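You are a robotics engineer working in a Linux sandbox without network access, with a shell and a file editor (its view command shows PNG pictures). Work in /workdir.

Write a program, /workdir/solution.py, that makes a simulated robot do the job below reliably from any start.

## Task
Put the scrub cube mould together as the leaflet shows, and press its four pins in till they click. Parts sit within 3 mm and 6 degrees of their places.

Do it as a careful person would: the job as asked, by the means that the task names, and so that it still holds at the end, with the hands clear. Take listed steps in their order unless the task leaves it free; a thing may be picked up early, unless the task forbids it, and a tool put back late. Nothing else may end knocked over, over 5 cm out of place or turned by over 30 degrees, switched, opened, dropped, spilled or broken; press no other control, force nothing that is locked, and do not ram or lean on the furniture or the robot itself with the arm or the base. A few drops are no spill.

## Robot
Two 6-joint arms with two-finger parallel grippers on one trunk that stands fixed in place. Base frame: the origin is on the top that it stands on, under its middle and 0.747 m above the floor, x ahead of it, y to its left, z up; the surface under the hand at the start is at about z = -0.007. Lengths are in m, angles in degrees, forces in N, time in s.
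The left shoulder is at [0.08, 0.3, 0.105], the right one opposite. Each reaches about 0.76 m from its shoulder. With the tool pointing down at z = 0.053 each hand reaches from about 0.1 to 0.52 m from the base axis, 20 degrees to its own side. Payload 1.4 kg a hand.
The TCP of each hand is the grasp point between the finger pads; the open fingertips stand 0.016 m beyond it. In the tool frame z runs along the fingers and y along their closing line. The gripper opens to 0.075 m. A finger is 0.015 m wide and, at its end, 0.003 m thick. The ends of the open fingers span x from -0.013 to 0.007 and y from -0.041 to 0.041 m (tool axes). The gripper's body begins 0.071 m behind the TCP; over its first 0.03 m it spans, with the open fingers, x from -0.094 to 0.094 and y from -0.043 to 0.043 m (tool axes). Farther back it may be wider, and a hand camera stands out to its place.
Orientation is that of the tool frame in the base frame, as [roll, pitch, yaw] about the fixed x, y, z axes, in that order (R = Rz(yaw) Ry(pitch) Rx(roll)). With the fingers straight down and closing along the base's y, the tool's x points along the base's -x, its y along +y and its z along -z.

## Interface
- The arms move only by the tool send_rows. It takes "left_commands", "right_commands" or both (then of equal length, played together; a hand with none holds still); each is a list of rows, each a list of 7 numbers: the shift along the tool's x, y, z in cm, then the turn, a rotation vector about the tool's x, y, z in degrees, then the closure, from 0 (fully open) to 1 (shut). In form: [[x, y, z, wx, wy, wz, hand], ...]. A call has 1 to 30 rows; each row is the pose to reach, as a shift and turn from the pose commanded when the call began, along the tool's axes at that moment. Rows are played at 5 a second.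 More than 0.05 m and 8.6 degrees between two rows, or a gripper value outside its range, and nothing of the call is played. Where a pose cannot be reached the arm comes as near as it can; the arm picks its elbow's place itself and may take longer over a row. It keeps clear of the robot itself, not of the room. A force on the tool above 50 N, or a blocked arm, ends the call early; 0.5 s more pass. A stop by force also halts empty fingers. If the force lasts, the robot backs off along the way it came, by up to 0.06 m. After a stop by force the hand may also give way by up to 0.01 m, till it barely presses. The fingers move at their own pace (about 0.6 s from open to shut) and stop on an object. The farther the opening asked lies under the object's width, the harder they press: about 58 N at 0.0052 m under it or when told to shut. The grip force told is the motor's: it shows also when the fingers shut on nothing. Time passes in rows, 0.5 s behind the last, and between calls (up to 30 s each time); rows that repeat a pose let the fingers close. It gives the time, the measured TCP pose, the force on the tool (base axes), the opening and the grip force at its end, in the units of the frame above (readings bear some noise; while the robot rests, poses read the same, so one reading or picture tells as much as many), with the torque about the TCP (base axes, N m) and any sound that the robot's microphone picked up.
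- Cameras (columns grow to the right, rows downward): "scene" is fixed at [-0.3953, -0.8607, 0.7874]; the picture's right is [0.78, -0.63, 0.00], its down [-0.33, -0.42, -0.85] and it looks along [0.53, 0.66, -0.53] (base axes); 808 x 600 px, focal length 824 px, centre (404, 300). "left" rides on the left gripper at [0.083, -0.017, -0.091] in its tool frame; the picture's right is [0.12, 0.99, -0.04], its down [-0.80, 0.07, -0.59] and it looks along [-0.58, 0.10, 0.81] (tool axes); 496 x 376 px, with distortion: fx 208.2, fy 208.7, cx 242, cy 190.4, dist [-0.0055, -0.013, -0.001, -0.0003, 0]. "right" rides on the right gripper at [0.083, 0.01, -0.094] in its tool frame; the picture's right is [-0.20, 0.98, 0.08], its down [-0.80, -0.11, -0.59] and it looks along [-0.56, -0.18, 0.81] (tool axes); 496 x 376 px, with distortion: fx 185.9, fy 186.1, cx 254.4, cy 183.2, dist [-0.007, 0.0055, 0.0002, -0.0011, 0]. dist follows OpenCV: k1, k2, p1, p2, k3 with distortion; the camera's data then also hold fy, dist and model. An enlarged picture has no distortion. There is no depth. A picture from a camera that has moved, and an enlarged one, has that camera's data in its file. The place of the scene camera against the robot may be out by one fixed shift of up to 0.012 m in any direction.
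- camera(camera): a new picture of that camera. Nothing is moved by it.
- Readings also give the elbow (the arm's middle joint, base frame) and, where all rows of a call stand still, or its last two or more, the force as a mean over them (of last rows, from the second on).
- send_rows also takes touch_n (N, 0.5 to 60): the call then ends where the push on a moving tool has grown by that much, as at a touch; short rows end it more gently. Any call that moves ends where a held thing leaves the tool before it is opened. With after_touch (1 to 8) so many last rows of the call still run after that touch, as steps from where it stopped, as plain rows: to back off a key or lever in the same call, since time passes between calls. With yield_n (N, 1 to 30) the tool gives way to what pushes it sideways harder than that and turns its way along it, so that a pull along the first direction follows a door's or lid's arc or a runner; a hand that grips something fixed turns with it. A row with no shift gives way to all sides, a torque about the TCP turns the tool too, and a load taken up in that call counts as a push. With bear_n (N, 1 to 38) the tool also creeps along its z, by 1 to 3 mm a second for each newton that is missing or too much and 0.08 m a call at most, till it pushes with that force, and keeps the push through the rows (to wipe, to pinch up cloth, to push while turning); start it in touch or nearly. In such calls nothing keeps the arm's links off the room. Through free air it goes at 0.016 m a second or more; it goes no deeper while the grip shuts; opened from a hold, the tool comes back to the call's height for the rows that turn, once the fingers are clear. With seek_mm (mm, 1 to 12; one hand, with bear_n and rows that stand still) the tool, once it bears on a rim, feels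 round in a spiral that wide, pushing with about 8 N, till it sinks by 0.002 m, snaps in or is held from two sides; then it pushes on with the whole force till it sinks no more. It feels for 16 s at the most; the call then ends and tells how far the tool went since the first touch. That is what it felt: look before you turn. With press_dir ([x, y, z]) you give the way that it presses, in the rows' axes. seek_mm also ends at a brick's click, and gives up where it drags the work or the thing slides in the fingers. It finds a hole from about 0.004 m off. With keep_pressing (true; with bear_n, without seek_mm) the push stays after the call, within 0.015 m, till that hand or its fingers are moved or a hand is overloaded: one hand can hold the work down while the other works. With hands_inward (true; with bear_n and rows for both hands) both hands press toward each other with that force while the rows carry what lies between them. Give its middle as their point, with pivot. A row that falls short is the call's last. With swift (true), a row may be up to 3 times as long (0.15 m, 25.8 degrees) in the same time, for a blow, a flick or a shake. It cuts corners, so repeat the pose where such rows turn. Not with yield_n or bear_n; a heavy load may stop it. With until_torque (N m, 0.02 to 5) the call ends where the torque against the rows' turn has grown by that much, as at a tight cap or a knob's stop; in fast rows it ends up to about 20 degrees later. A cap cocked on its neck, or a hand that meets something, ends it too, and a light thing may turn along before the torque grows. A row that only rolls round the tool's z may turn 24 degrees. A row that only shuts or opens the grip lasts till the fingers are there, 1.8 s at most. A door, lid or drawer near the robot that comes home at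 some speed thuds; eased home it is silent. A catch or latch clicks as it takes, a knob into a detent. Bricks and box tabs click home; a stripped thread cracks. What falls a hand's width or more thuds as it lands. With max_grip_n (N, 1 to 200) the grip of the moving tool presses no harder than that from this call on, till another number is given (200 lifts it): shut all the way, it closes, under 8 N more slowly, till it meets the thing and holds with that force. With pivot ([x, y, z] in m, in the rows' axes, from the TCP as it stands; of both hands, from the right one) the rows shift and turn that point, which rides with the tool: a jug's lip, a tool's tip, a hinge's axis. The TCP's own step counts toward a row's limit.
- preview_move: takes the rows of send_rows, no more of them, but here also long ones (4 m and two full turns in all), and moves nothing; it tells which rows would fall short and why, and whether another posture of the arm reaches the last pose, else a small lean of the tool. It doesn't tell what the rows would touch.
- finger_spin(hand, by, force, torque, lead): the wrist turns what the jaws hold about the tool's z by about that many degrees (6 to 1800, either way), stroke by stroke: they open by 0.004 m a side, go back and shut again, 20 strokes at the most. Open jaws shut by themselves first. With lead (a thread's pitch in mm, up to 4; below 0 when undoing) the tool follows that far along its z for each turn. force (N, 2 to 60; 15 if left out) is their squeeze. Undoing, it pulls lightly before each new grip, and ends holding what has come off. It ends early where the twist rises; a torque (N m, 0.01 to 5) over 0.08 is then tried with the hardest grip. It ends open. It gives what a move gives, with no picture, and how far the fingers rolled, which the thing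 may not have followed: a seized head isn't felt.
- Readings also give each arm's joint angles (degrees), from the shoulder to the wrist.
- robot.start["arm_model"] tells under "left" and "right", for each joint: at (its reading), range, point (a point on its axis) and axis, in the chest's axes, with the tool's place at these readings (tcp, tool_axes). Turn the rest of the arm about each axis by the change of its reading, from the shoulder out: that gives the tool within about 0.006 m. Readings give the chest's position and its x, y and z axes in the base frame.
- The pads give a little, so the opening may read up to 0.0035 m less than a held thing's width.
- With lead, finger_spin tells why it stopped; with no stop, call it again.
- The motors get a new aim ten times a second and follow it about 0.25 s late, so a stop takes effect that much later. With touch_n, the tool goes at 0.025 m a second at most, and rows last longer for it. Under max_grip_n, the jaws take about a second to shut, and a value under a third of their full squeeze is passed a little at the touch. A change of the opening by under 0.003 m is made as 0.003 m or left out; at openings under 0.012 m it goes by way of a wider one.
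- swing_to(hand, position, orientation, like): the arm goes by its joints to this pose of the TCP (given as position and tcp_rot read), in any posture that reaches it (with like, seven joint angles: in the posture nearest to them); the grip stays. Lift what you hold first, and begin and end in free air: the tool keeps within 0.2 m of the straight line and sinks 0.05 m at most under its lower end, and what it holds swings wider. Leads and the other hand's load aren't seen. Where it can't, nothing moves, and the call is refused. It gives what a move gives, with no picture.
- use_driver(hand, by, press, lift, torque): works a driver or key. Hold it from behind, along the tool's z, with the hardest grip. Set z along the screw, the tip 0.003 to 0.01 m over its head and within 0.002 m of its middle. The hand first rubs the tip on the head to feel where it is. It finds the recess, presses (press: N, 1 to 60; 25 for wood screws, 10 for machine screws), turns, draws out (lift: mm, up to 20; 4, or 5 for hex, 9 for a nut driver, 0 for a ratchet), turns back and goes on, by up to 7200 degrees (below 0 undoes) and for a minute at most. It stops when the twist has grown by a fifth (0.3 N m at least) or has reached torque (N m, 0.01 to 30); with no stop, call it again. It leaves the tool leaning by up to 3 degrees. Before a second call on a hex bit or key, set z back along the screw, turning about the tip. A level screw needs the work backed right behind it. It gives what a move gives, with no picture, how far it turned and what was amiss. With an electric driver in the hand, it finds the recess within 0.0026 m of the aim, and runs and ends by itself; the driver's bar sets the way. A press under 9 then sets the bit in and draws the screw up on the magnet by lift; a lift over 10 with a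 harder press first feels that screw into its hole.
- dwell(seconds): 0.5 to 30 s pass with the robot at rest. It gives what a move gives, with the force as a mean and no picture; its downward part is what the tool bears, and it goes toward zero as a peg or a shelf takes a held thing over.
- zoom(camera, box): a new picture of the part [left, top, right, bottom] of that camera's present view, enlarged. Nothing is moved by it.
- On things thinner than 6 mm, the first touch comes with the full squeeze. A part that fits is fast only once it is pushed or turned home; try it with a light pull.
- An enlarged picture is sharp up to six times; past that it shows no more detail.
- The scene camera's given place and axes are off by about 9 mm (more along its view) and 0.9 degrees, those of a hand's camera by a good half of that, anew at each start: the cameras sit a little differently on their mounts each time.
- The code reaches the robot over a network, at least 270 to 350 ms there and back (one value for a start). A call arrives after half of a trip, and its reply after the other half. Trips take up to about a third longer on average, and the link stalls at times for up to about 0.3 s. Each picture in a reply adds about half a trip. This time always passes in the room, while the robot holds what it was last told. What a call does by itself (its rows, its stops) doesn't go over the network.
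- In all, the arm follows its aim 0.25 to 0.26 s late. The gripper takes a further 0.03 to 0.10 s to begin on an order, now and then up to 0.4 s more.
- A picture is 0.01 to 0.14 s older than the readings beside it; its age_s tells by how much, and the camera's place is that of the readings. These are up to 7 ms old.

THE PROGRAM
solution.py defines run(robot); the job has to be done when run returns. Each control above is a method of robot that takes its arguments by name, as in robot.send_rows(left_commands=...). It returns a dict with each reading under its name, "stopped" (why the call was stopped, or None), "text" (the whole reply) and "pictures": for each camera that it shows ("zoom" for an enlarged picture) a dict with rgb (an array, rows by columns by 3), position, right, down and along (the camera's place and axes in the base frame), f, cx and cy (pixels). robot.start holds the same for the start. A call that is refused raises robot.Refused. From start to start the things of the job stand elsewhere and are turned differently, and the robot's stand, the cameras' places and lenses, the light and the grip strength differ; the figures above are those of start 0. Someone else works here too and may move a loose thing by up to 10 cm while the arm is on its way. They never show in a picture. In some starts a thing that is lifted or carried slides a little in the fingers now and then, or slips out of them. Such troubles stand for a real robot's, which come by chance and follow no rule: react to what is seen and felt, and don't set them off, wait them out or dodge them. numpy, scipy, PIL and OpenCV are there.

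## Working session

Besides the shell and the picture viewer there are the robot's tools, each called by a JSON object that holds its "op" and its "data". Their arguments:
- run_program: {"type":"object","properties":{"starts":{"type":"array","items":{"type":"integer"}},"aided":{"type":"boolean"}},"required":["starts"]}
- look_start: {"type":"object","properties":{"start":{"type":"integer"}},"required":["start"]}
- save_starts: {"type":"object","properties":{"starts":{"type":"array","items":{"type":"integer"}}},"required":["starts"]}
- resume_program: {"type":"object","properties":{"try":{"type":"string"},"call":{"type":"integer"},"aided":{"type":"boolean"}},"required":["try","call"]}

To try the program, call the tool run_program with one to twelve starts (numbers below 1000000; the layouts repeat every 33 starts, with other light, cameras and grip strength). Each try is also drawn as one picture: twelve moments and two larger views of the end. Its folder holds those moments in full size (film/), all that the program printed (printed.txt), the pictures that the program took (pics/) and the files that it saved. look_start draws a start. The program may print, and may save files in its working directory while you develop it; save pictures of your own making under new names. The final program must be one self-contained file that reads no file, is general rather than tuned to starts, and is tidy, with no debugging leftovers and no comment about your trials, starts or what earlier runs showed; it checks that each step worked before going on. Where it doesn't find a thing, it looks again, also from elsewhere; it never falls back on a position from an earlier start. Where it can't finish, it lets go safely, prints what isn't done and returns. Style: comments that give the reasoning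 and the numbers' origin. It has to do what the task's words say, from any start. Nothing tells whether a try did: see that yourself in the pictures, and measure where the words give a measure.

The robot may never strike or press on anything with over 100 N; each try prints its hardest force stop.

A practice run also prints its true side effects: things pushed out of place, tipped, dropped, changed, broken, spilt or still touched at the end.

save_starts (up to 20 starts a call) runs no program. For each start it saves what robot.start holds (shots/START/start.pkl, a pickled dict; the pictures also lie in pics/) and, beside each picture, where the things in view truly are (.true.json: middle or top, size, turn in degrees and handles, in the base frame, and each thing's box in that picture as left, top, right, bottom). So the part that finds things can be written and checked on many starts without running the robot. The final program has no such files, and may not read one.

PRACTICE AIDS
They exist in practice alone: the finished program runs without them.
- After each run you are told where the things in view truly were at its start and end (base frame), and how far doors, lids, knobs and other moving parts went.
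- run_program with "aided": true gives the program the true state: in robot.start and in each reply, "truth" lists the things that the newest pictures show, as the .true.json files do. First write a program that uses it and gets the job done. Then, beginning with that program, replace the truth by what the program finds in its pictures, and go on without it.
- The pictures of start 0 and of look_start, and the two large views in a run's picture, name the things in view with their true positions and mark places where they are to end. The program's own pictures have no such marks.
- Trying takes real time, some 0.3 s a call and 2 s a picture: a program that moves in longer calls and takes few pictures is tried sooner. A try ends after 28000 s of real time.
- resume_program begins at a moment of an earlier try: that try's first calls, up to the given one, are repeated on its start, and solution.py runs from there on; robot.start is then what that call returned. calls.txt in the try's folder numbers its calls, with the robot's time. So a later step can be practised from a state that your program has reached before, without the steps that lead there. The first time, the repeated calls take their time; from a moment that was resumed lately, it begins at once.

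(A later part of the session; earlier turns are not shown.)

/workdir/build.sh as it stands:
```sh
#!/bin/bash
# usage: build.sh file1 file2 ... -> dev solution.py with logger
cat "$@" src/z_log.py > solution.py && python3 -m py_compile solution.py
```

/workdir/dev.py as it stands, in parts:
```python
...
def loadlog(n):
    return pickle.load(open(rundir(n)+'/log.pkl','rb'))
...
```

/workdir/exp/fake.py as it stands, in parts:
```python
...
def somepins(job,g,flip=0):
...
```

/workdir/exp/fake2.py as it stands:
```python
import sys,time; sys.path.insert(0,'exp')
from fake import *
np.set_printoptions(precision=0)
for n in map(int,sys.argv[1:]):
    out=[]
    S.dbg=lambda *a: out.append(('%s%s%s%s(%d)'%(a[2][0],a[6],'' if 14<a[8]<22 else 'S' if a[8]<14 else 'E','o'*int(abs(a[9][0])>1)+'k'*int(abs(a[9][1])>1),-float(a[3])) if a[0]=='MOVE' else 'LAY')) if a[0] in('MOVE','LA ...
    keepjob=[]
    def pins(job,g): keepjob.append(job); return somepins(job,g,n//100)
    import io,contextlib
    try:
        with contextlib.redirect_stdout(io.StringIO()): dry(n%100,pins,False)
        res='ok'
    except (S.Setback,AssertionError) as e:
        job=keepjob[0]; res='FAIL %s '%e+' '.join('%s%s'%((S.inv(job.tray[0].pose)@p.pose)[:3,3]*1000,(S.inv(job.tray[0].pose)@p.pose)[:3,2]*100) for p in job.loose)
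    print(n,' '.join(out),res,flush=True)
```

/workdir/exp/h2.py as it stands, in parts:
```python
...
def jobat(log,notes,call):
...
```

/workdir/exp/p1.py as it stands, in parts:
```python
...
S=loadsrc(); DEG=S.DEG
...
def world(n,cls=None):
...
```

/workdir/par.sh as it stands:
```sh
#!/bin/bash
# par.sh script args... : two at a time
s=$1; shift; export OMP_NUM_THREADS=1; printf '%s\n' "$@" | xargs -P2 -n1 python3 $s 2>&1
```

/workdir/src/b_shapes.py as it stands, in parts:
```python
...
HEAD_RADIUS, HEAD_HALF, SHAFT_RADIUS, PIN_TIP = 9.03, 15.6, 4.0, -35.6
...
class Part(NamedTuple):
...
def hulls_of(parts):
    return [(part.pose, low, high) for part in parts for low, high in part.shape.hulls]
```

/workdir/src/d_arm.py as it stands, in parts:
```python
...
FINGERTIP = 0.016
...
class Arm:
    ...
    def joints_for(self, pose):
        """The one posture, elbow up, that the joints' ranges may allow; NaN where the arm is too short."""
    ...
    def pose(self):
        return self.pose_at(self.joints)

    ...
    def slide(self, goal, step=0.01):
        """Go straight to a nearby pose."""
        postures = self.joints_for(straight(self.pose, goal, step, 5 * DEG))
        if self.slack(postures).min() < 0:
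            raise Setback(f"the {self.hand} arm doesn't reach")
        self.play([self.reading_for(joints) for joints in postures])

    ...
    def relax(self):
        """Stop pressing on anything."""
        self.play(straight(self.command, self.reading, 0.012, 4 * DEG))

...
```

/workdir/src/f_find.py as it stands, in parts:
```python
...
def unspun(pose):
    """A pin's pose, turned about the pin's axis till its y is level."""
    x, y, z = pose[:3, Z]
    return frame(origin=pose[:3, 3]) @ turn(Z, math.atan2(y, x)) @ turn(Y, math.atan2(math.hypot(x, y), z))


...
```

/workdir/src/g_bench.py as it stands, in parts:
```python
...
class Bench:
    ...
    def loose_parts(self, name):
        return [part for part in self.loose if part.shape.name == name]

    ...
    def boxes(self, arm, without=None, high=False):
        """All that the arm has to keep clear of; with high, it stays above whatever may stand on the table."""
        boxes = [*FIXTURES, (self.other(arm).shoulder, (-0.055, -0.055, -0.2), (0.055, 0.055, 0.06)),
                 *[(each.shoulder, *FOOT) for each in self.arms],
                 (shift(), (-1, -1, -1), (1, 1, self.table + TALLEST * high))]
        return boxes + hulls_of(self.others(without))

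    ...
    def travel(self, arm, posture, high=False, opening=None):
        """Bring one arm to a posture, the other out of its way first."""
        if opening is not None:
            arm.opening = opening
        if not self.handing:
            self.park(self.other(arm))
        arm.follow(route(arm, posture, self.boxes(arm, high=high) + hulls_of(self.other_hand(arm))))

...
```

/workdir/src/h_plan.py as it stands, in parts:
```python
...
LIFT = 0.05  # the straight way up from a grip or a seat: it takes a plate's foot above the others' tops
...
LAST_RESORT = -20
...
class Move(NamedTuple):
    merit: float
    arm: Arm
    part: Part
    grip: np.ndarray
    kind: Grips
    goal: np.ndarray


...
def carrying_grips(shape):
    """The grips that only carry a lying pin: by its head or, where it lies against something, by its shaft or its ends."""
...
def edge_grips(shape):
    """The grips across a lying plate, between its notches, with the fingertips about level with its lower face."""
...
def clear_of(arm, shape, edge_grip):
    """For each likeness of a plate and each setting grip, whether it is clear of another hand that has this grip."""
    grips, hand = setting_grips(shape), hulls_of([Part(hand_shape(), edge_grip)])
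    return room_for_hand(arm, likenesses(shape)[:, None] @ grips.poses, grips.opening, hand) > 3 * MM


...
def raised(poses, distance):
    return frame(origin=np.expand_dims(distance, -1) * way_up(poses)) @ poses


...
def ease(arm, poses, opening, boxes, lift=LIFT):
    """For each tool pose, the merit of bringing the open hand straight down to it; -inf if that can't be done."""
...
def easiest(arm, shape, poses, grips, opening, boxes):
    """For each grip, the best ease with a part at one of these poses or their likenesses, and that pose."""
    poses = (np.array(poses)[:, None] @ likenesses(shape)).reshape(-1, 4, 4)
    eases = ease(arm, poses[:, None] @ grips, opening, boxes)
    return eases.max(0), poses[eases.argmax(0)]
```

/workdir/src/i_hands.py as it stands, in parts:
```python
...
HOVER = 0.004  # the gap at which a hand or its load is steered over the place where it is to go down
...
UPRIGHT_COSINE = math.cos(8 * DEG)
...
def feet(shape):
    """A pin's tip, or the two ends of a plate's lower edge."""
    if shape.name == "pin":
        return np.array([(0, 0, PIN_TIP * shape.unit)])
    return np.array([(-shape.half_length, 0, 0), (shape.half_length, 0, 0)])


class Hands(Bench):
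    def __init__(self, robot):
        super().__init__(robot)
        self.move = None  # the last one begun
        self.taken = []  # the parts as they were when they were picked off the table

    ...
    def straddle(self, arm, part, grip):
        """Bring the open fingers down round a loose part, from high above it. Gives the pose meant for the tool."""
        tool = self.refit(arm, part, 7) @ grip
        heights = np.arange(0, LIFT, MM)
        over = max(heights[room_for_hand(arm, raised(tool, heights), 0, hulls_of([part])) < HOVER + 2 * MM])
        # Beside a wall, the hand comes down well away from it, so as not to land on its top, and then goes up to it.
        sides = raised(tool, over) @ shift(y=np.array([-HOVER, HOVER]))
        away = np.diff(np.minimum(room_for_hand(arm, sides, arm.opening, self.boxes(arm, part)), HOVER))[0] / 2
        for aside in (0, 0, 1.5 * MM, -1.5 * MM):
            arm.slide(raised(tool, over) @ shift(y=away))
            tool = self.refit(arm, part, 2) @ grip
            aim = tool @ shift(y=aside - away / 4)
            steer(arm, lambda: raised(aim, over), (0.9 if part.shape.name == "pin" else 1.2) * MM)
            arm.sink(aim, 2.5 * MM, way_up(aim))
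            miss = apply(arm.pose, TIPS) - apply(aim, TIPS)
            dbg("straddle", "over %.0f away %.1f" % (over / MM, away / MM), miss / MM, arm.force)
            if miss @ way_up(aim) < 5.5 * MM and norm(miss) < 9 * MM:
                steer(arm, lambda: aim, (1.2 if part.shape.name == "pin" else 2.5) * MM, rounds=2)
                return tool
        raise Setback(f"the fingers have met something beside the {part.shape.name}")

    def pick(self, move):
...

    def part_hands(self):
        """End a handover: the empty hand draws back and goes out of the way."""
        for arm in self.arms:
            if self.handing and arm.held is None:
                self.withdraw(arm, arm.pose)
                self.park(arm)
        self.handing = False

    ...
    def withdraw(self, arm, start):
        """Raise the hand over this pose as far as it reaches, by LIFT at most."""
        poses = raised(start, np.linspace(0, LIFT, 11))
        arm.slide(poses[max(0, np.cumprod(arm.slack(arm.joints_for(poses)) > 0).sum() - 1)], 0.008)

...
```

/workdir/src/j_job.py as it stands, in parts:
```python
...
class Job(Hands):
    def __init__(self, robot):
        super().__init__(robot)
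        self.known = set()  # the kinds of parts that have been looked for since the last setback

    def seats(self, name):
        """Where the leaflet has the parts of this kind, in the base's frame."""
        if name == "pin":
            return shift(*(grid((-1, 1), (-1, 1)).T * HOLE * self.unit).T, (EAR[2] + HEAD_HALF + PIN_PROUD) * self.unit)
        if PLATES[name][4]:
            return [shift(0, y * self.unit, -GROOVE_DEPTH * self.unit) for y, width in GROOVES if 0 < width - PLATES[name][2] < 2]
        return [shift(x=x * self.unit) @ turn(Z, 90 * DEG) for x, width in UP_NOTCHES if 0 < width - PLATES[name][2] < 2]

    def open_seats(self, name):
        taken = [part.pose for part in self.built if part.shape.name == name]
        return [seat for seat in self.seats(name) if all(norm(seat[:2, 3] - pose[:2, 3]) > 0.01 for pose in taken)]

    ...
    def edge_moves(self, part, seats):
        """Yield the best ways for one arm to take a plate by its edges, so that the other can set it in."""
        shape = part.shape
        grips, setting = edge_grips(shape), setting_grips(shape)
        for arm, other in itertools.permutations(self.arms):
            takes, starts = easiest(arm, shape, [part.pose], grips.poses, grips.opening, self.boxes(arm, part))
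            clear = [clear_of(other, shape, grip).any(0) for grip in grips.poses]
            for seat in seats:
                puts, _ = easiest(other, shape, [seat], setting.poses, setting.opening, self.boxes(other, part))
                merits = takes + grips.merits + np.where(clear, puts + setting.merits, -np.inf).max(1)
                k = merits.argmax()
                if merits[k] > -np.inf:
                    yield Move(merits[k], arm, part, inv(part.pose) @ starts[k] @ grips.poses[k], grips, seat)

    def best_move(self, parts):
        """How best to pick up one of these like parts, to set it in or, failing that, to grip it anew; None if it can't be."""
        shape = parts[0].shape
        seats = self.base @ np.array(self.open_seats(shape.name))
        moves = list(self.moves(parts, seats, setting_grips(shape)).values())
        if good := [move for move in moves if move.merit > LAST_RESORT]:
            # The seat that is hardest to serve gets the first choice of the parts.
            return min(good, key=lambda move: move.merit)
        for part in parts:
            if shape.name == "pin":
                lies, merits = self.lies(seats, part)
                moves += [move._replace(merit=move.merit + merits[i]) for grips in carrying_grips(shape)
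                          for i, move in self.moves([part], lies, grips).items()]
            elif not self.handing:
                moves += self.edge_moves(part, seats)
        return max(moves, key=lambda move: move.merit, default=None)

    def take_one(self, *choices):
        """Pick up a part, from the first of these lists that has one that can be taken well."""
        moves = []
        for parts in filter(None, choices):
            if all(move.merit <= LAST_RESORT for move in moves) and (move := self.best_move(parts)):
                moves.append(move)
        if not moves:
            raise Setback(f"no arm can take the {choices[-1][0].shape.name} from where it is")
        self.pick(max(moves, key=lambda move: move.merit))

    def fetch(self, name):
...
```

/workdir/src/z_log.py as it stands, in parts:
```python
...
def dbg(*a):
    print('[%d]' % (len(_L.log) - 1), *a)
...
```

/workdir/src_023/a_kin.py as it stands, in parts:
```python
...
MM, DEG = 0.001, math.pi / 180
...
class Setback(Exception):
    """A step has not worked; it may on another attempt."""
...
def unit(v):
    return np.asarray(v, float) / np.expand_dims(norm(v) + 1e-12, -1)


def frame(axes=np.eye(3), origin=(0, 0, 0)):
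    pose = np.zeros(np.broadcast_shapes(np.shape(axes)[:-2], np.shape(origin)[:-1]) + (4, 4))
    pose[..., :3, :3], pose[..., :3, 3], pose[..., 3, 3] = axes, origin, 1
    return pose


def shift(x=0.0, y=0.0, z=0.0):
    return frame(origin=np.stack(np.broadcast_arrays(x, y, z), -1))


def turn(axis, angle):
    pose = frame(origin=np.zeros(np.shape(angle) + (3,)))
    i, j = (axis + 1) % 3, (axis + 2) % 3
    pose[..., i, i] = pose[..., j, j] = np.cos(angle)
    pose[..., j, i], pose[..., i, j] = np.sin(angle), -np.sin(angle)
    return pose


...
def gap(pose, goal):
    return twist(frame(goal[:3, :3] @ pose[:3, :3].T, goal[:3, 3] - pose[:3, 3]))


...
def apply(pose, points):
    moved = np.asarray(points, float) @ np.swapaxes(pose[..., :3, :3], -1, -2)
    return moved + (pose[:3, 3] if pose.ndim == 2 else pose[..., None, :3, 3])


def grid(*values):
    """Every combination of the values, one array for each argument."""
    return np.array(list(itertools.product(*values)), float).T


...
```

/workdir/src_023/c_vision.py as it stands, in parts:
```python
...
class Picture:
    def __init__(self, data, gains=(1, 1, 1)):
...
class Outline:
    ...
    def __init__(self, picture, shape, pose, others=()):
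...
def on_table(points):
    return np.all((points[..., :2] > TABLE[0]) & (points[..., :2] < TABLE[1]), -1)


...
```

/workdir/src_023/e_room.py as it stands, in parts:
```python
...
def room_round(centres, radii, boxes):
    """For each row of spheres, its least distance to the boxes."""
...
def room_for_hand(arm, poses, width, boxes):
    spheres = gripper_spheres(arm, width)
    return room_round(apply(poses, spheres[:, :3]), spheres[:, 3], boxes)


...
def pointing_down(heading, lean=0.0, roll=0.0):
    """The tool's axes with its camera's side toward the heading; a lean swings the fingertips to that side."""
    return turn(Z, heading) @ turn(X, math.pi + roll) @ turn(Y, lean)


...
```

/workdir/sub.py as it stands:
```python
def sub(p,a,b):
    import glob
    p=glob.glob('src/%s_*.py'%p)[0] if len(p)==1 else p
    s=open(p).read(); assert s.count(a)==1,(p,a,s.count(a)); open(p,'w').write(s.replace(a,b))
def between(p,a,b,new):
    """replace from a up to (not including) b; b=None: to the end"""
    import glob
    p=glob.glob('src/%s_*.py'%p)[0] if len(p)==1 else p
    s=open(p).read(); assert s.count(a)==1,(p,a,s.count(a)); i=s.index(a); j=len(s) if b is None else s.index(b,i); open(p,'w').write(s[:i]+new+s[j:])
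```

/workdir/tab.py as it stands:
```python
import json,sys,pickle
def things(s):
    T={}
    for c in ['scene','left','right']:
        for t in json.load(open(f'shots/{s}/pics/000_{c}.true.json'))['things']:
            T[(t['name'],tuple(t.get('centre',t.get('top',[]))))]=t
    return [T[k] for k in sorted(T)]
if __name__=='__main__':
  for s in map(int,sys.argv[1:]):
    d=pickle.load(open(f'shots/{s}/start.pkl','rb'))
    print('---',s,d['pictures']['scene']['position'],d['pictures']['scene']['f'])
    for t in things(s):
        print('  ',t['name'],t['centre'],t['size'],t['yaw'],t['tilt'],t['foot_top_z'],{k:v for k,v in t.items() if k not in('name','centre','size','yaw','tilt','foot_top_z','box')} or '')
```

```bash
cd /workdir && python3 - <<'E'
from sub import *
between('j','''            clear = [clear_of(other, shape, grip)''','''    def best_move''','''            puts = [setting.merits + easiest(other, shape, [seat], setting.poses, setting.opening, self.boxes(other, part))[0] for seat in seats]
            for take, start, grip in zip(takes + grips.merits, starts, grips.poses):
                merits = np.where(take > -np.inf and clear_of(other, shape, grip).any(0), puts, -np.inf).max(1)
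                if merits.max() > -np.inf:
                    yield Move(take + merits.max(), arm, part, inv(part.pose) @ start @ grip, grips, seats[merits.argmax()])

''')
sub('j',', 48)',', 44)')
E
cat exp/k20.py; time ./par.sh exp/fake2.py $(seq 0 32) | cut -c1-260 | sort -n
```

```text
"""re-run find_pins on logged close pairs; compare with truth"""
import sys,time; sys.path.insert(0,'.')
from dev import *
S=loadsrc(); np.set_printoptions(precision=2,suppress=True); S.keep=lambda *a,**k:None; S.dbg=lambda *a:out.append(a)
for run in sys.argv[1:]:
    log,notes=loadlog('runs/'+run); P=pics(S,log,notes)
    st=[(i,k['job']) for i,n,k in notes if n=='state']
    pairs={}
    for i,n,k in notes:
        if n=='fit' and k['members'][0][0]=='pin' and len({u[0] for u in k['uv']})==2: pairs.setdefault(tuple(u[0] for u in k['uv']),k)
    for (a,b),k in pairs.items():
        job=[j for i,j in st if i<=a][-1]; sc=job['unit']/S.MM; shape=S.pin_shape(sc)
        others=[S.Part(S.base_shape(sc) if n=='base' else S.plate_shape(n,sc),p) for n,p in k['others']]
        out=[]; t0=time.time(); pins=S.find_pins([P[a],P[b]],shape,k['guess'][:3,3],job['table'],others)
        T=[t for l in log[a-8:b+8] for t in l[2].get('truth',[]) if t['name']=='locking pin']
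        print(run,a,b,'%.1fs'%(time.time()-t0))
        for o in out: print('    ',*o[1:6])
        for p in pins:
            c=S.apply(p,(0,0,-10*job['unit']))
            if T:
                t=min(T,key=lambda t:S.norm(c-t['centre'])); print('       err',(c-t['centre'])*1000,'h %.1f'%((p[2,3]-job['table'])*1000),'tilt',t['tilt'],round(np.degrees(np.arccos(p[2,2]))))
Still running in the background as job /tmp/bash_jobs.1000/802d2c75001c (pid 10484).
```

```bash
cd /workdir; tail -n 33 /tmp/bash_jobs.1000/802d2c75001c/stdout; cat /tmp/bash_jobs.1000/802d2c75001c/stderr; cat exp/p1.py
```

```text
0 r20(1) l10(0) l0(0) l0(0) ok
1 l30(1) l75S(13) LAY l58(8) l90o(29) LAY l58(6) ok
2 l20(1) l58(5) l90(4) LAY l58(5) l90E(22) LAY l58(4) ok
3 r20(1) l62(13) l90E(11) LAY l62(6) l105Sk(16) LAY l58(4) ok
4 l20(1) l0(0) l90(5) LAY l58(6) l90E(13) LAY l62(5) ok
5 l20(1) l58(8) l66(18) l75o(31) LAY l58(4) ok
6 r20(1) l66(12) l105(14) LAY l58(8) l90o(17) LAY l58(6) ok
7 l10(0) l0(0) l90(9) LAY l58(6) l90S(10) LAY l58(5) ok
8 l10(0) l0(0) l62(12) ok
9 l10(0) l0(0) l90(14) LAY l58(4) ok
10 l10(0) l0(0) l90So(18) LAY l58(6) ok
11 l20(1) l0(0) l0(0) l90(6) LAY l58(5) ok
12 r20(1) l10(0) l62(19) l90S(11) LAY l58(6) ok
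13 r20(1) l58(8) l90S(12) LAY l58(6) l90E(12) LAY l58(5) ok
14 l10(0) l62(9) l90(8) LAY l46(9) l90(13) LAY l58(4) ok
15 l20(1) l0(0) l50(15) ok
16 l20(1) l0(0) l0(0) l90S(12) LAY l58(6) ok
17 l20(1) l10(0) l0(0) l90(6) LAY l58(6) ok
18 l20(1) r30(16) l90(5) LAY l58(5) l90E(16) LAY l62(5) ok
19 l30(1) l10(0) l50(6) l90(16) LAY l58(7) ok
20 l20(1) l0(0) l66(16) l90So(51) LAY l58(6) ok
21 r20(1) l10(0) l58(8) l90(13) LAY l58(5) ok
22 l30(1) l10(0) l58(7) ok
23 l20(1) l90(6) LAY l58(6) l90S(10) LAY l58(5) ok
24 l10(0) l0(0) l90(4) LAY l58(5) l90S(9) LAY l58(4) ok
25 l20(1) l10(0) l90(7) LAY l58(7) l90S(13) LAY l58(7) ok
26 l10(0) l0(0) l0(0) l90(9) LAY l58(4) ok
27 l30(1) l10(0) l90(9) LAY l58(6) l75o(31) LAY l58(4) ok
28 l30(1) l10(0) l90S(11) LAY l58(7) l90S(12) LAY l58(5) ok
29 l10(0) l90(8) LAY l58(6) l90E(39) LAY l58(6) ok
30 l10(0) l0(0) l90(5) LAY l58(5) l90(9) LAY l58(5) ok
31 r20(1) l90(6) LAY l58(7) l90(6) LAY l58(6) l75Sk(22) LAY l58(5) ok
32 l10(0) l90(6) LAY l58(7) l90S(10) LAY l58(6) l90(11) LAY l58(5) ok

real	15m18.851s
user	28m40.698s
sys	0m20.193s
import sys,time; sys.path.insert(0,'.')
from dev import *
from tab import things
S=loadsrc(); DEG=S.DEG
class RB:
    def __init__(s,n): s.start=pickle.load(open(f'shots/{n}/start.pkl','rb'))
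def world(n,cls=None):
    T=things(n); job=(cls or S.Bench)(RB(n))
    job.n=n; g=lambda k:[t for t in T if t['name']==k]
    tr=g('mould side tray')[0]; sc=g('side wall')[0]['size'][0]/.1968
    job.unit=sc/1000; job.table=tr['foot_top_z'][0]
    b=g('mould base'); xy,yaw=(b[0]['centre'][:2],b[0]['yaw']) if b else ((.305,tr['centre'][1]-.254),-92)
    job.base=S.shift(*xy,job.table+.018*sc)@S.turn(2,yaw*DEG)
    job.shapes={"pin":S.pin_shape(sc),**{k:S.plate_shape(k,sc) for k in S.PLATES}}
    job.built=[S.Part(S.base_shape(sc),np.eye(4))]
    job.loose=[S.Part(job.shapes[k],S.shift(*t['centre'][:2],t['foot_top_z'][0])@S.turn(2,t['yaw']*DEG)) for k in S.PLATES for t in g(k)]
    job.tray=[S.Part(S.tray_shape(sc),S.shift(*tr['centre'][:2],job.table)@S.turn(2,tr['yaw']*DEG))]
    return job,g
def seats(job,name):
    if name=='pin': return list(S.shift(*(S.grid((-1,1),(-1,1)).T*S.HOLE*job.unit).T,(26+8)*job.unit))
    thick=S.PLATES[name][2]>5
    if S.PLATES[name][4]: return [S.shift(0,y*job.unit,-10*job.unit) for y,w in S.GROOVES if (w>8)==thick]
    return [S.shift(x=x*job.unit)@S.turn(2,90*DEG) for x,w in S.UP_NOTCHES if (w>8)==thick]
if __name__=='__main__':
  for n in map(int,sys.argv[1:]):
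    job,g=world(n); out=[]; t0=time.time()
    for name in S.PLATES:
        ss=seats(job,name); sh=job.shapes[name]; G=S.grips_for(sh)
        while ss:
            per=[]
            picks={a.hand:[(S.easiest(a,sh,[p.pose],G,job.boxes(a,p))[0],p) for p in job.loose if p.shape is sh] for a in job.arms}
            for k,s in enumerate(ss):
                opts=[]
                for a in job.arms:
                    pl,_=S.easiest(a,sh,[job.base@s],G,job.boxes(a))
                    for pk,p in picks[a.hand]:
                        t=G.merits+pl+pk; opts.append((t.max(),a.hand,p,t.argmax(),k))
                per.append(max(opts,key=lambda o:o[0]))
            m,h,p,gi,k=min(per,key=lambda o:o[0])
            out.append('%s%s%.0f'%(name[0],h[0].upper(),m)); job.forget(p); job.built.append(S.Part(sh,ss.pop(k)))
    sh=job.shapes['pin']; G=S.grips_for(sh); lean=np.round(np.arctan2(G.poses[:,0,2],-G.poses[:,2,2])/DEG)
    o2=[]
    for s in seats(job,'pin'):
        pl,_=S.easiest(job.arms[0],sh,[job.base@s],G,job.boxes(job.arms[0])); ok=lean[pl>-99]
        o2.append('%d..%d(%d)'%(ok.min(),ok.max(),np.abs(ok).min()) if len(ok) else 'none')
    print(n,'y%.2f'%job.base[1,3],' '.join(out),'|',' '.join(o2),'%.0fs'%(time.time()-t0))
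```

```bash
cd /workdir && cat > exp/s1.py <<'E'
"""hard pins: merit against displacement"""
import sys,time; sys.path.insert(0,'exp')
from fake import *
np.set_printoptions(precision=0,suppress=True); S.dbg=lambda *a:None
def hard(n):
    job,g=world(n%100,S.Job)
    for name in S.PLATES:
        while job.open_seats(name): job.built.append(S.Part(job.shapes[name],job.open_seats(name)[0]))
    return job,somepins(job,g,n//100)
def takeable(job,pose):
    sh=job.shapes['pin']; best=(-np.inf,'')
    for a in job.arms:
        for k,gr in enumerate(S.carrying_grips(sh)):
            m=(S.ease(a,pose@S.turn(2,np.array([[0],[np.pi]]))@gr.poses@gr.offset,gr.opening,job.boxes(a))+gr.merits).max()
            best=max(best,(m,a.hand[0]+str(k)))
    return best
if __name__=='__main__':
  for n in map(int,sys.argv[1:]):
    job,pins=hard(n); job.loose=[]
    for p in pins:
        if p[2,2]>.9: continue
        p=S.unspun(p); m=takeable(job,p)
        if m[0]<-14:
            q=S.inv(job.tray[0].pose)@p; ax=S.unit(p[:3,2]*(1,1,0))
            print(n,'world',p[:3,3]*1000,'tray',q[:3,3]/job.unit,q[:3,2]*100,'%.0f%s'%m,'|',' '.join('%.0f%s'%takeable(job,S.shift(*ax*d/1000)@p) for d in(-120,-90,-60,-30,30,60,90,120)),flush=True)
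E
time ./par.sh exp/s1.py $(seq 0 32) | sort -n | sed 's/-inf/x/g'
```

```text
1 world [205. 319.  14.] tray [ -43. -111.   19.] [ 94. -31.  14.] -34l3 | -0l0 -0l0 -4l0 -34l7 -3l0 -2l0 -0l0 -0l0
2 world [231. 295.  10.] tray [ 14. -64.  15.] [-99.  14.   0.] -38l6 | -7l0 -7l0 -19l7 xr8 -16l6 -9l1 -1l0 -1l0
3 world [183. 402.   5.] tray [-130.  -57.    9.] [ -0. 100.   0.] -30l4 | xr8 xr8 -38l4 -33l4 -29l4 -29l4 -9l1 -9l1
4 world [267. 349.  11.] tray [-14. -64.  14.] [100.  -2.   0.] -23l5 | -0l0 -4l0 -9l1 -11l5 -12l5 -16l5 -20l5 -8l0
5 world [286. 391.  14.] tray [-36. -58.  14.] [91. 41.  0.] -43l4 | -0l0 -5l1 -8l1 xr8 -0l0 -0l0 -5l1 -0l0
6 world [128. 219.   4.] tray [  10. -137.   11.] [-68. -71. -19.] -25r7 | -7l1 -5l1 xr8 xr8 -9l7 xr8 xr8 xr8
10 world [204. 355.   8.] tray [  27. -108.   17.] [100.   5.  -2.] -29l6 | -5l1 -10l6 -11l6 -16l6 -38l6 -47l6 -2l0 -3l0
18 world [153. 266.   7.] tray [  18. -131.   16.] [33. 87. 36.] xr8 | xr8 xr8 xr8 xr8 xr8 -36l4 -31l0 -4l0
18 world [181. 391.   5.] tray [-105.  -97.   14.] [  5. 100.  -2.] -29l8 | xr8 xr8 -6l4 -23l4 -7l0 -7l0 -7l0 -7l0
19 world [274. 385.   3.] tray [-128.  -32.    9.] [-14. -99.   0.] -27l0 | -7l0 -6l0 -7l0 -12l3 -11l6 -5l4 -1l0 -0l0
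20 world [162. 308.  11.] tray [ -30. -109.   19.] [-99.  -5.   9.] -45l5 | -6l1 xr8 xr8 xr8 xr8 -37l4 -1l0 -0l0
27 world [203. 375.  18.] tray [ -78. -110.   17.] [-99. -14.  -3.] -46l5 | xr8 xr8 xr8 xr8 -2l0 -0l0 -0l0 -0l0
29 world [253. 364.  11.] tray [ 14. -66.  14.] [-99.  12.   0.] xr8 | -0l0 -6l1 -12l7 xr8 -36l5 -13l5 -5l3 -6l1
31 world [177. 267.   1.] tray [ -22. -137.   11.] [-70. -70. -17.] -17l8 | -4l0 -8l1 xr8 xr8 -9l8 -10l8 xr8 xr8
real	0m32.913s
user	1m2.113s
sys	0m1.470s
```

```bash
cd /workdir && python3 - <<'E'
from sub import *
sub('j','''    def best_move(self, parts):''','''    def shoves(self, part):
        """Yield the ways to push a fallen part along itself with the shut fingertips, to where it is easier to grip."""
        shape, pin = part.shape, part.shape.name == "pin"
        spine = np.outer((PIN_TIP, HEAD_HALF), (0, 0, self.unit)) if pin else feet(shape) + (0, 0, shape.height / 2)
        grips = carrying_grips(shape)[0] if pin else edge_grips(shape)
        heading, lean = grid(np.arange(0, 360, 15) * DEG, np.arange(-40, 41, 20) * DEG)
        for (tail, nose), swerve, distance in itertools.product(itertools.permutations(apply(part.pose, spine)), (0, -10, 10), (30, 60, 90)):
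            way = apply(turn(Z, swerve * DEG), unit((nose - tail) * (1, 1, 0)))
            steps = frame(origin=np.outer(np.arange(0, distance + 1, 5) * MM, way))
            # What is lower than a third of the part's thickness it rides over.
            rooms = room_round(apply(steps, [nose]), shape.thickness / 3, self.boxes(self.arms[0], part))
            goal = steps[-1] @ part.pose
            if rooms.min() < min(rooms[0], 0) - MM or not on_table(nose + (distance * MM + 0.05) * way):
                continue
            after = max(max(easiest(arm, shape, [goal], grips.poses, grips.opening, self.boxes(arm, part))[0] + grips.merits) for arm in self.arms)
            start = np.maximum(tail - 0.014 * way, (-1, -1, part.pose[Z, 3] if pin else -1))
            tools = shift(*start) @ pointing_down(heading, lean) @ shift(z=-FINGERTIP)
            for arm in self.arms:
                merits = ease(arm, steps[::3, None] @ tools, 0, self.boxes(arm, part)).min(0) - np.abs(lean) / (20 * DEG)
                merit = 0.8 * LAST_RESORT + merits.max() + after - distance / 30 - abs(swerve) / 5
                if merit > -np.inf:
                    yield Move(merit, arm, part, inv(part.pose) @ tools[merits.argmax()], None, goal)

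    def best_move(self, parts):''')
sub('j','''        if not moves:
            raise Setback(f"no arm can take the {choices[-1][0].shape.name} from where it is")
        self.pick(max(moves, key=lambda move: move.merit))
''','''        if all(move.merit <= LAST_RESORT for move in moves) and not self.handing and not self.unchecked:
            moves += [move for part in choices[-1] if part.pose[Z, Z] < UPRIGHT_COSINE for move in self.shoves(part)]
        if not moves:
            raise Setback(f"no arm can take the {choices[-1][0].shape.name} from where it is")
        move = max(moves, key=lambda move: move.merit)
        (self.pick if move.kind else self.shove)(move)
''')
sub('j','''"""Pick up a part, from the first of these lists that has one that can be taken well."""''','''"""Pick up a part, from the first of these lists that has one that can be taken well; if none can, free one."""''')
sub('h','''    kind: Grips
''','''    kind: Grips  # None for a push
''')
sub('i','''over = max(heights[room_for_hand(arm, raised(tool, heights), 0, hulls_of([part])) < HOVER + 2 * MM])''','''over = heights[room_for_hand(arm, raised(tool, heights), 0, hulls_of([part])) < HOVER + 2 * MM].max(initial=0.012)''')
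sub('i','''    def part_hands(self):''','''    def shove(self, move):
        arm, part = move.arm, move.part
        dbg("SHOVE", part.shape.name, arm.hand, "%.1f" % move.merit, part.pose[:3, 3] / MM, move.goal[:3, 3] / MM, (part.pose @ move.grip)[:3, Z])
        arm.failures.append(part.pose @ move.grip)
        self.travel(arm, arm.joints_for(raised(part.pose @ move.grip, LIFT)), opening=0.0)
        self.straddle(arm, part, move.grip)
        arm.slide(move.goal @ move.grip, 0.005)
        dbg("shoved", gap(move.goal @ move.grip, arm.pose)[:3] / MM, arm.force)
        arm.relax()
        self.withdraw(arm, arm.pose)
        self.known = set()

    def part_hands(self):''')
sub('i','''        self.taken = []''','''        self.known = set()  # the kinds of parts that have been looked for since anything may have moved them
        self.taken = []''')
between('j','''    def __init__(self, robot):''','''    def seats(''','')
E
cat > exp/s2.py <<'E'
import sys,time; sys.path.insert(0,'exp')
from s1 import *
for n in map(int,sys.argv[1:]):
    job,pins=hard(n); job.loose=[]
    for p in pins:
        if p[2,2]>.9: continue
        p=S.unspun(p); m=takeable(job,p)
        if m[0]<-14:
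            t0=time.time(); q=S.inv(job.tray[0].pose)@p; ms=sorted(job.shoves(S.Part(job.shapes['pin'],p)),key=lambda m:-m.merit)
            print(n,'tray',q[:3,3]/job.unit,q[:3,2]*100,'%.0f%s'%m,'|',len(ms),' '.join('%.0f%s%s'%(m.merit,m.arm.hand[0],(S.inv(job.tray[0].pose)@m.goal)[:2,3]/job.unit) for m in ms[:2]),'%.0fs'%(time.time()-t0),flush=True)
E
grep -n "TABLE\b" src/c_vision.py | head -3; ./par.sh exp/s2.py 1 2 3 4 5 6 10 18 19 20 27 29 31 | sort -n; python3 - <<'E'
import sys,glob; sys.path.insert(0,'.')
from dev import *
for r in sorted(glob.glob('runs/02[01]_*')):
    try: log,notes=loadlog(r)
    except Exception as e: continue
    c=np.array([t['centre'] for l in log for t in l[2].get('truth',[]) if t['name']=='mould side tray'])
    print(r[5:],np.ptp(c,axis=0).round(4) if len(c) else None,end='; ')
E
```

```text
190:TABLE = ((0.0, -0.6), (0.46, 0.8))  # the part of the table that the arms reach, short of the leaflet
194:    return np.all((points[..., :2] > TABLE[0]) & (points[..., :2] < TABLE[1]), -1)
204:    table = grid(np.arange(TABLE[0][X], TABLE[1][X], 0.02), np.arange(TABLE[0][Y], TABLE[1][Y], 0.02), [height]).T
1 tray [ -43. -111.   19.] [ 94. -31.  14.] -34l3 | 2 -65l[  21. -120.] -82l[ -11. -116.] 6s
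2 tray [ 14. -64.  15.] [-99.  14.   0.] -38l6 | 10 -25l[-73. -52.] -33l[-15. -60.] 5s
3 tray [-130.  -57.    9.] [ -0. 100.   0.] -30l4 | 10 -20l[-140.   -1.] -21l[-145.   28.] 6s
4 tray [-14. -64.  14.] [100.  -2.   0.] -23l5 | 7 -22l[ 74. -50.] -24l[-73. -53.] 7s
5 tray [-36. -58.  14.] [91. 41.  0.] -43l4 | 1 -60l[ -8. -51.] 4s
6 tray [  10. -137.   11.] [-68. -71. -19.] -25r7 | 0  0s
10 tray [  27. -108.   17.] [100.   5.  -2.] -29l6 | 8 -23l[ 118. -119.] -24l[ 118. -103.] 8s
18 tray [  18. -131.   16.] [33. 87. 36.] -infr8 | 0  0s
18 tray [-105.  -97.   14.] [  5. 100.  -2.] -29l8 | 8 -22l[-107. -127.] -24l[-112. -126.] 6s
19 tray [-128.  -32.    9.] [-14. -99.   0.] -27l0 | 12 -23l[-141. -123.] -24l[-147.  -90.] 10s
20 tray [ -30. -109.   19.] [-99.  -5.   9.] -45l5 | 7 -59l[-119. -114.] -63l[ -59. -116.] 6s
27 tray [ -78. -110.   17.] [-99. -14.  -3.] -46l5 | 12 -26l[-107. -109.] -28l[-136. -108.] 9s
29 tray [ 14. -66.  14.] [-99.  12.   0.] -infr8 | 4 -45l[-80. -55.] -63l[-49. -59.] 4s
31 tray [ -22. -137.   11.] [-70. -70. -17.] -17l8 | 9 -40r[ -48. -155.] -41l[ -48. -155.] 5s
021_start1 [0.006 0.    0.   ]; 021_start10 [0.001 0.    0.   ]; 021_start13 [0. 0. 0.]; 021_start14 [0.001 0.001 0.   ]; 021_start18 [0.001 0.    0.   ]; 021_start2 [0.    0.001 0.   ]; 021_start27 [0.004 0.001 0.   ]; 021_start3 [0. 0. 0.]; 021_start5 [0. 0. 0.]; 021_start6 [0. 0. 0.]; 
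```

```bash
cd /workdir && ls -d runs/02[012]* | tr '\n' ' '; cat > exp/s3.py <<'E'
import sys,time; sys.path.insert(0,'exp')
from s1 import *
job,pins=hard(20); job.loose=[]
T=job.tray[0].pose
heading, lean, roll = S.grid(np.arange(0, 360, 15) * DEG, np.arange(-60, 61, 10) * DEG, np.arange(-30,31,15)*DEG)
for x in (-110,-80,-50,-20,10,40,70,100):
    p=S.apply(T,np.array((x,-108.5,17))*job.unit); tools=S.shift(*p)@S.pointing_down(heading,lean,roll)@S.shift(z=-S.FINGERTIP); o=[]
    for a in job.arms:
        e=S.ease(a,tools,0,job.boxes(a)); k=e.argmax(); e0=np.where((roll==0),e,-np.inf); k0=e0.argmax()
        o.append('%s %.0f h%.0f l%.0f r%.0f / %.0f h%.0f l%.0f'%(a.hand[0],e[k],heading[k]/DEG,lean[k]/DEG,roll[k]/DEG,e0[k0],heading[k0]/DEG,lean[k0]/DEG))
    print(x,p*1000,*o)
E
python3 exp/s3.py
```

```text
runs/020_start20 runs/020_start4 runs/021_start1 runs/021_start10 runs/021_start13 runs/021_start14 runs/021_start18 runs/021_start2 runs/021_start27 runs/021_start3 runs/021_start5 runs/021_start6 runs/022_start5 -110 [155. 389.   9.] l -0 h120 l-10 r0 / -0 h120 l-10 r -inf h0 l-60 r-30 / -inf h0 l-60
-80 [158. 358.   9.] l -1 h285 l20 r0 / -1 h285 l20 r -15 h270 l-50 r-15 / -inf h0 l-60
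-50 [161. 328.   9.] l -6 h285 l20 r-15 / -8 h270 l20 r -12 h270 l-50 r-15 / -40 h270 l-50
-20 [164. 298.   9.] l -5 h75 l20 r15 / -12 h105 l10 r -4 h255 l-50 r-15 / -12 h285 l-40
10 [167. 267.   9.] l -1 h90 l20 r0 / -1 h90 l20 r -3 h270 l-40 r0 / -3 h270 l-40
40 [171. 237.   9.] l -0 h75 l30 r0 / -0 h75 l30 r -0 h270 l-30 r0 / -0 h270 l-30
70 [174. 207.   9.] l -0 h75 l40 r0 / -0 h75 l40 r -0 h270 l-30 r0 / -0 h270 l-30
100 [177. 176.   9.] l -0 h90 l20 r0 / -0 h90 l20 r -0 h225 l-40 r0 / -0 h225 l-40
```

```bash
cd /workdir && python3 - <<'E'
from sub import *
sub('j','''        grips = carrying_grips(shape)[0] if pin else edge_grips(shape)
        heading, lean = grid(np.arange(0, 360, 15) * DEG, np.arange(-40, 41, 20) * DEG)
''','''        kinds = carrying_grips(shape)[:3] if pin else [edge_grips(shape)]
        heading, lean, roll = grid(range(0, 360, 15), range(-60, 61, 15), (-15, 0, 15)) * DEG
''')
sub('j','(30, 60, 90)):','(30, 60, 90, 120)):')
sub('j','''self.boxes(arm, part))[0] + grips.merits) for arm in self.arms)''','''self.boxes(arm, part))[0] + grips.merits)
                        for arm in self.arms for grips in kinds)''')
sub('j','''            tools = shift(*start) @ pointing_down(heading, lean) @ shift(z=-FINGERTIP)
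            for arm in self.arms:''','''            tools = shift(*start) @ pointing_down(heading, lean, roll) @ shift(z=-FINGERTIP)
            for arm in self.arms if after > -np.inf else ():''')
E
cat > exp/s4.py <<'E'
import sys,time; sys.path.insert(0,'exp')
from h2 import *
np.set_printoptions(precision=0); S.dbg=lambda *a:None
for run in sys.argv[1:]:
    log,notes=loadlog('runs/'+run); seen=[]
    calls=[j for j,m,n in notes if m=='state' and len(n['job']['built'])>=13 and n['job']['loose']]
    for c in calls[::3]:
        job=jobat(log,notes,c)
        for a in job.arms: a.failures=[]; a.held=None
        for p in job.loose_parts('pin'):
            q=S.inv(job.tray[0].pose)@p.pose; ms=sorted(job.shoves(p),key=lambda m:-m.merit)
            print(run,c,'tray',q[:3,3]/job.unit,q[:3,2]*100,'|',len(ms),' '.join('%.0f%s%s'%(m.merit,m.arm.hand[0],(S.inv(job.tray[0].pose)@m.goal)[:2,3]/job.unit) for m in ms[:2]),flush=True)
E
./par.sh exp/s4.py 020_start20 021_start1; ./par.sh exp/s2.py 2 10 20 27 29 31 | sort -n
```

```text
Traceback (most recent call last):
  File "/workdir/exp/s4.py", line 5, in <module>
    log,notes=loadlog('runs/'+run); seen=[]
              ~~~~~~~^^^^^^^^^^^^^
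  File "/workdir/dev.py", line 11, in loadlog
    return pickle.load(open(rundir(n)+'/log.pkl','rb'))
           ~~~~~~~~~~~^^^^^^^^^^^^^^^^^^^^^^^^^^^^^^^^^
EOFError: Ran out of input
021_start1 475 tray [ -61. -111.   19.] [-98. -13.  12.] | 22 -22l[-124. -119.] -23l[-156. -123.]
021_start1 590 tray [ -59. -112.   20.] [-99. -11.  12.] | 23 -21l[-123. -119.] -22l[-154. -123.]
021_start1 701 tray [-76. -27.  14.] [ 50. -87.   0.] | 4 -20l[-87.   3.] -22l[-60. -54.]
2 tray [ 14. -64.  15.] [-99.  14.   0.] -38l6 | 17 -22l[-73. -52.] -27l[-14. -55.] 15s
10 tray [  27. -108.   17.] [100.   5.  -2.] -29l6 | 13 -23l[ 118. -103.] -23l[ 118. -119.] 24s
20 tray [ -30. -109.   19.] [-99.  -5.   9.] -45l5 | 14 -29l[  87. -124.] -34l[  58. -120.] 18s
27 tray [ -78. -110.   17.] [-99. -14.  -3.] -46l5 | 16 -22l[-135. -118.] -23l[-107. -114.] 32s
29 tray [ 14. -66.  14.] [-99.  12.   0.] -infr8 | 6 -29l[-80. -55.] -30l[-49. -59.] 9s
31 tray [ -22. -137.   11.] [-70. -70. -17.] -17l8 | 11 -29l[ -48. -155.] -39r[ -48. -155.] 14s
```

```bash
cd /workdir && ./build.sh src/[a-y]_*.py && cat sumr.sh pr.sh; df -h /workdir | tail -1; du -sh runs
```

```text
#!/bin/bash
for d in $(ls -d runs/$1_* | sort -V); do echo "== $d"; grep -E "SETBACK|STOP|Error|[Dd]one|slid |^wall |no base" $d/printed.txt | cut -c1-${2:-170} | sed 's/ *$//'; done
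#!/bin/bash
# pr.sh run from to [exclude regex]
cut -c1-190 runs/$1/printed.txt | sed 's/ *$//' | awk -F'[][]' -v a=$2 -v b=$3 '$2>=a && $2<=b' | grep -Ev "${4:-^$}" | sed -E 's/ +/ /g'
/dev/vda        252G  4.6G   77G   6% /
3.0G	runs
```

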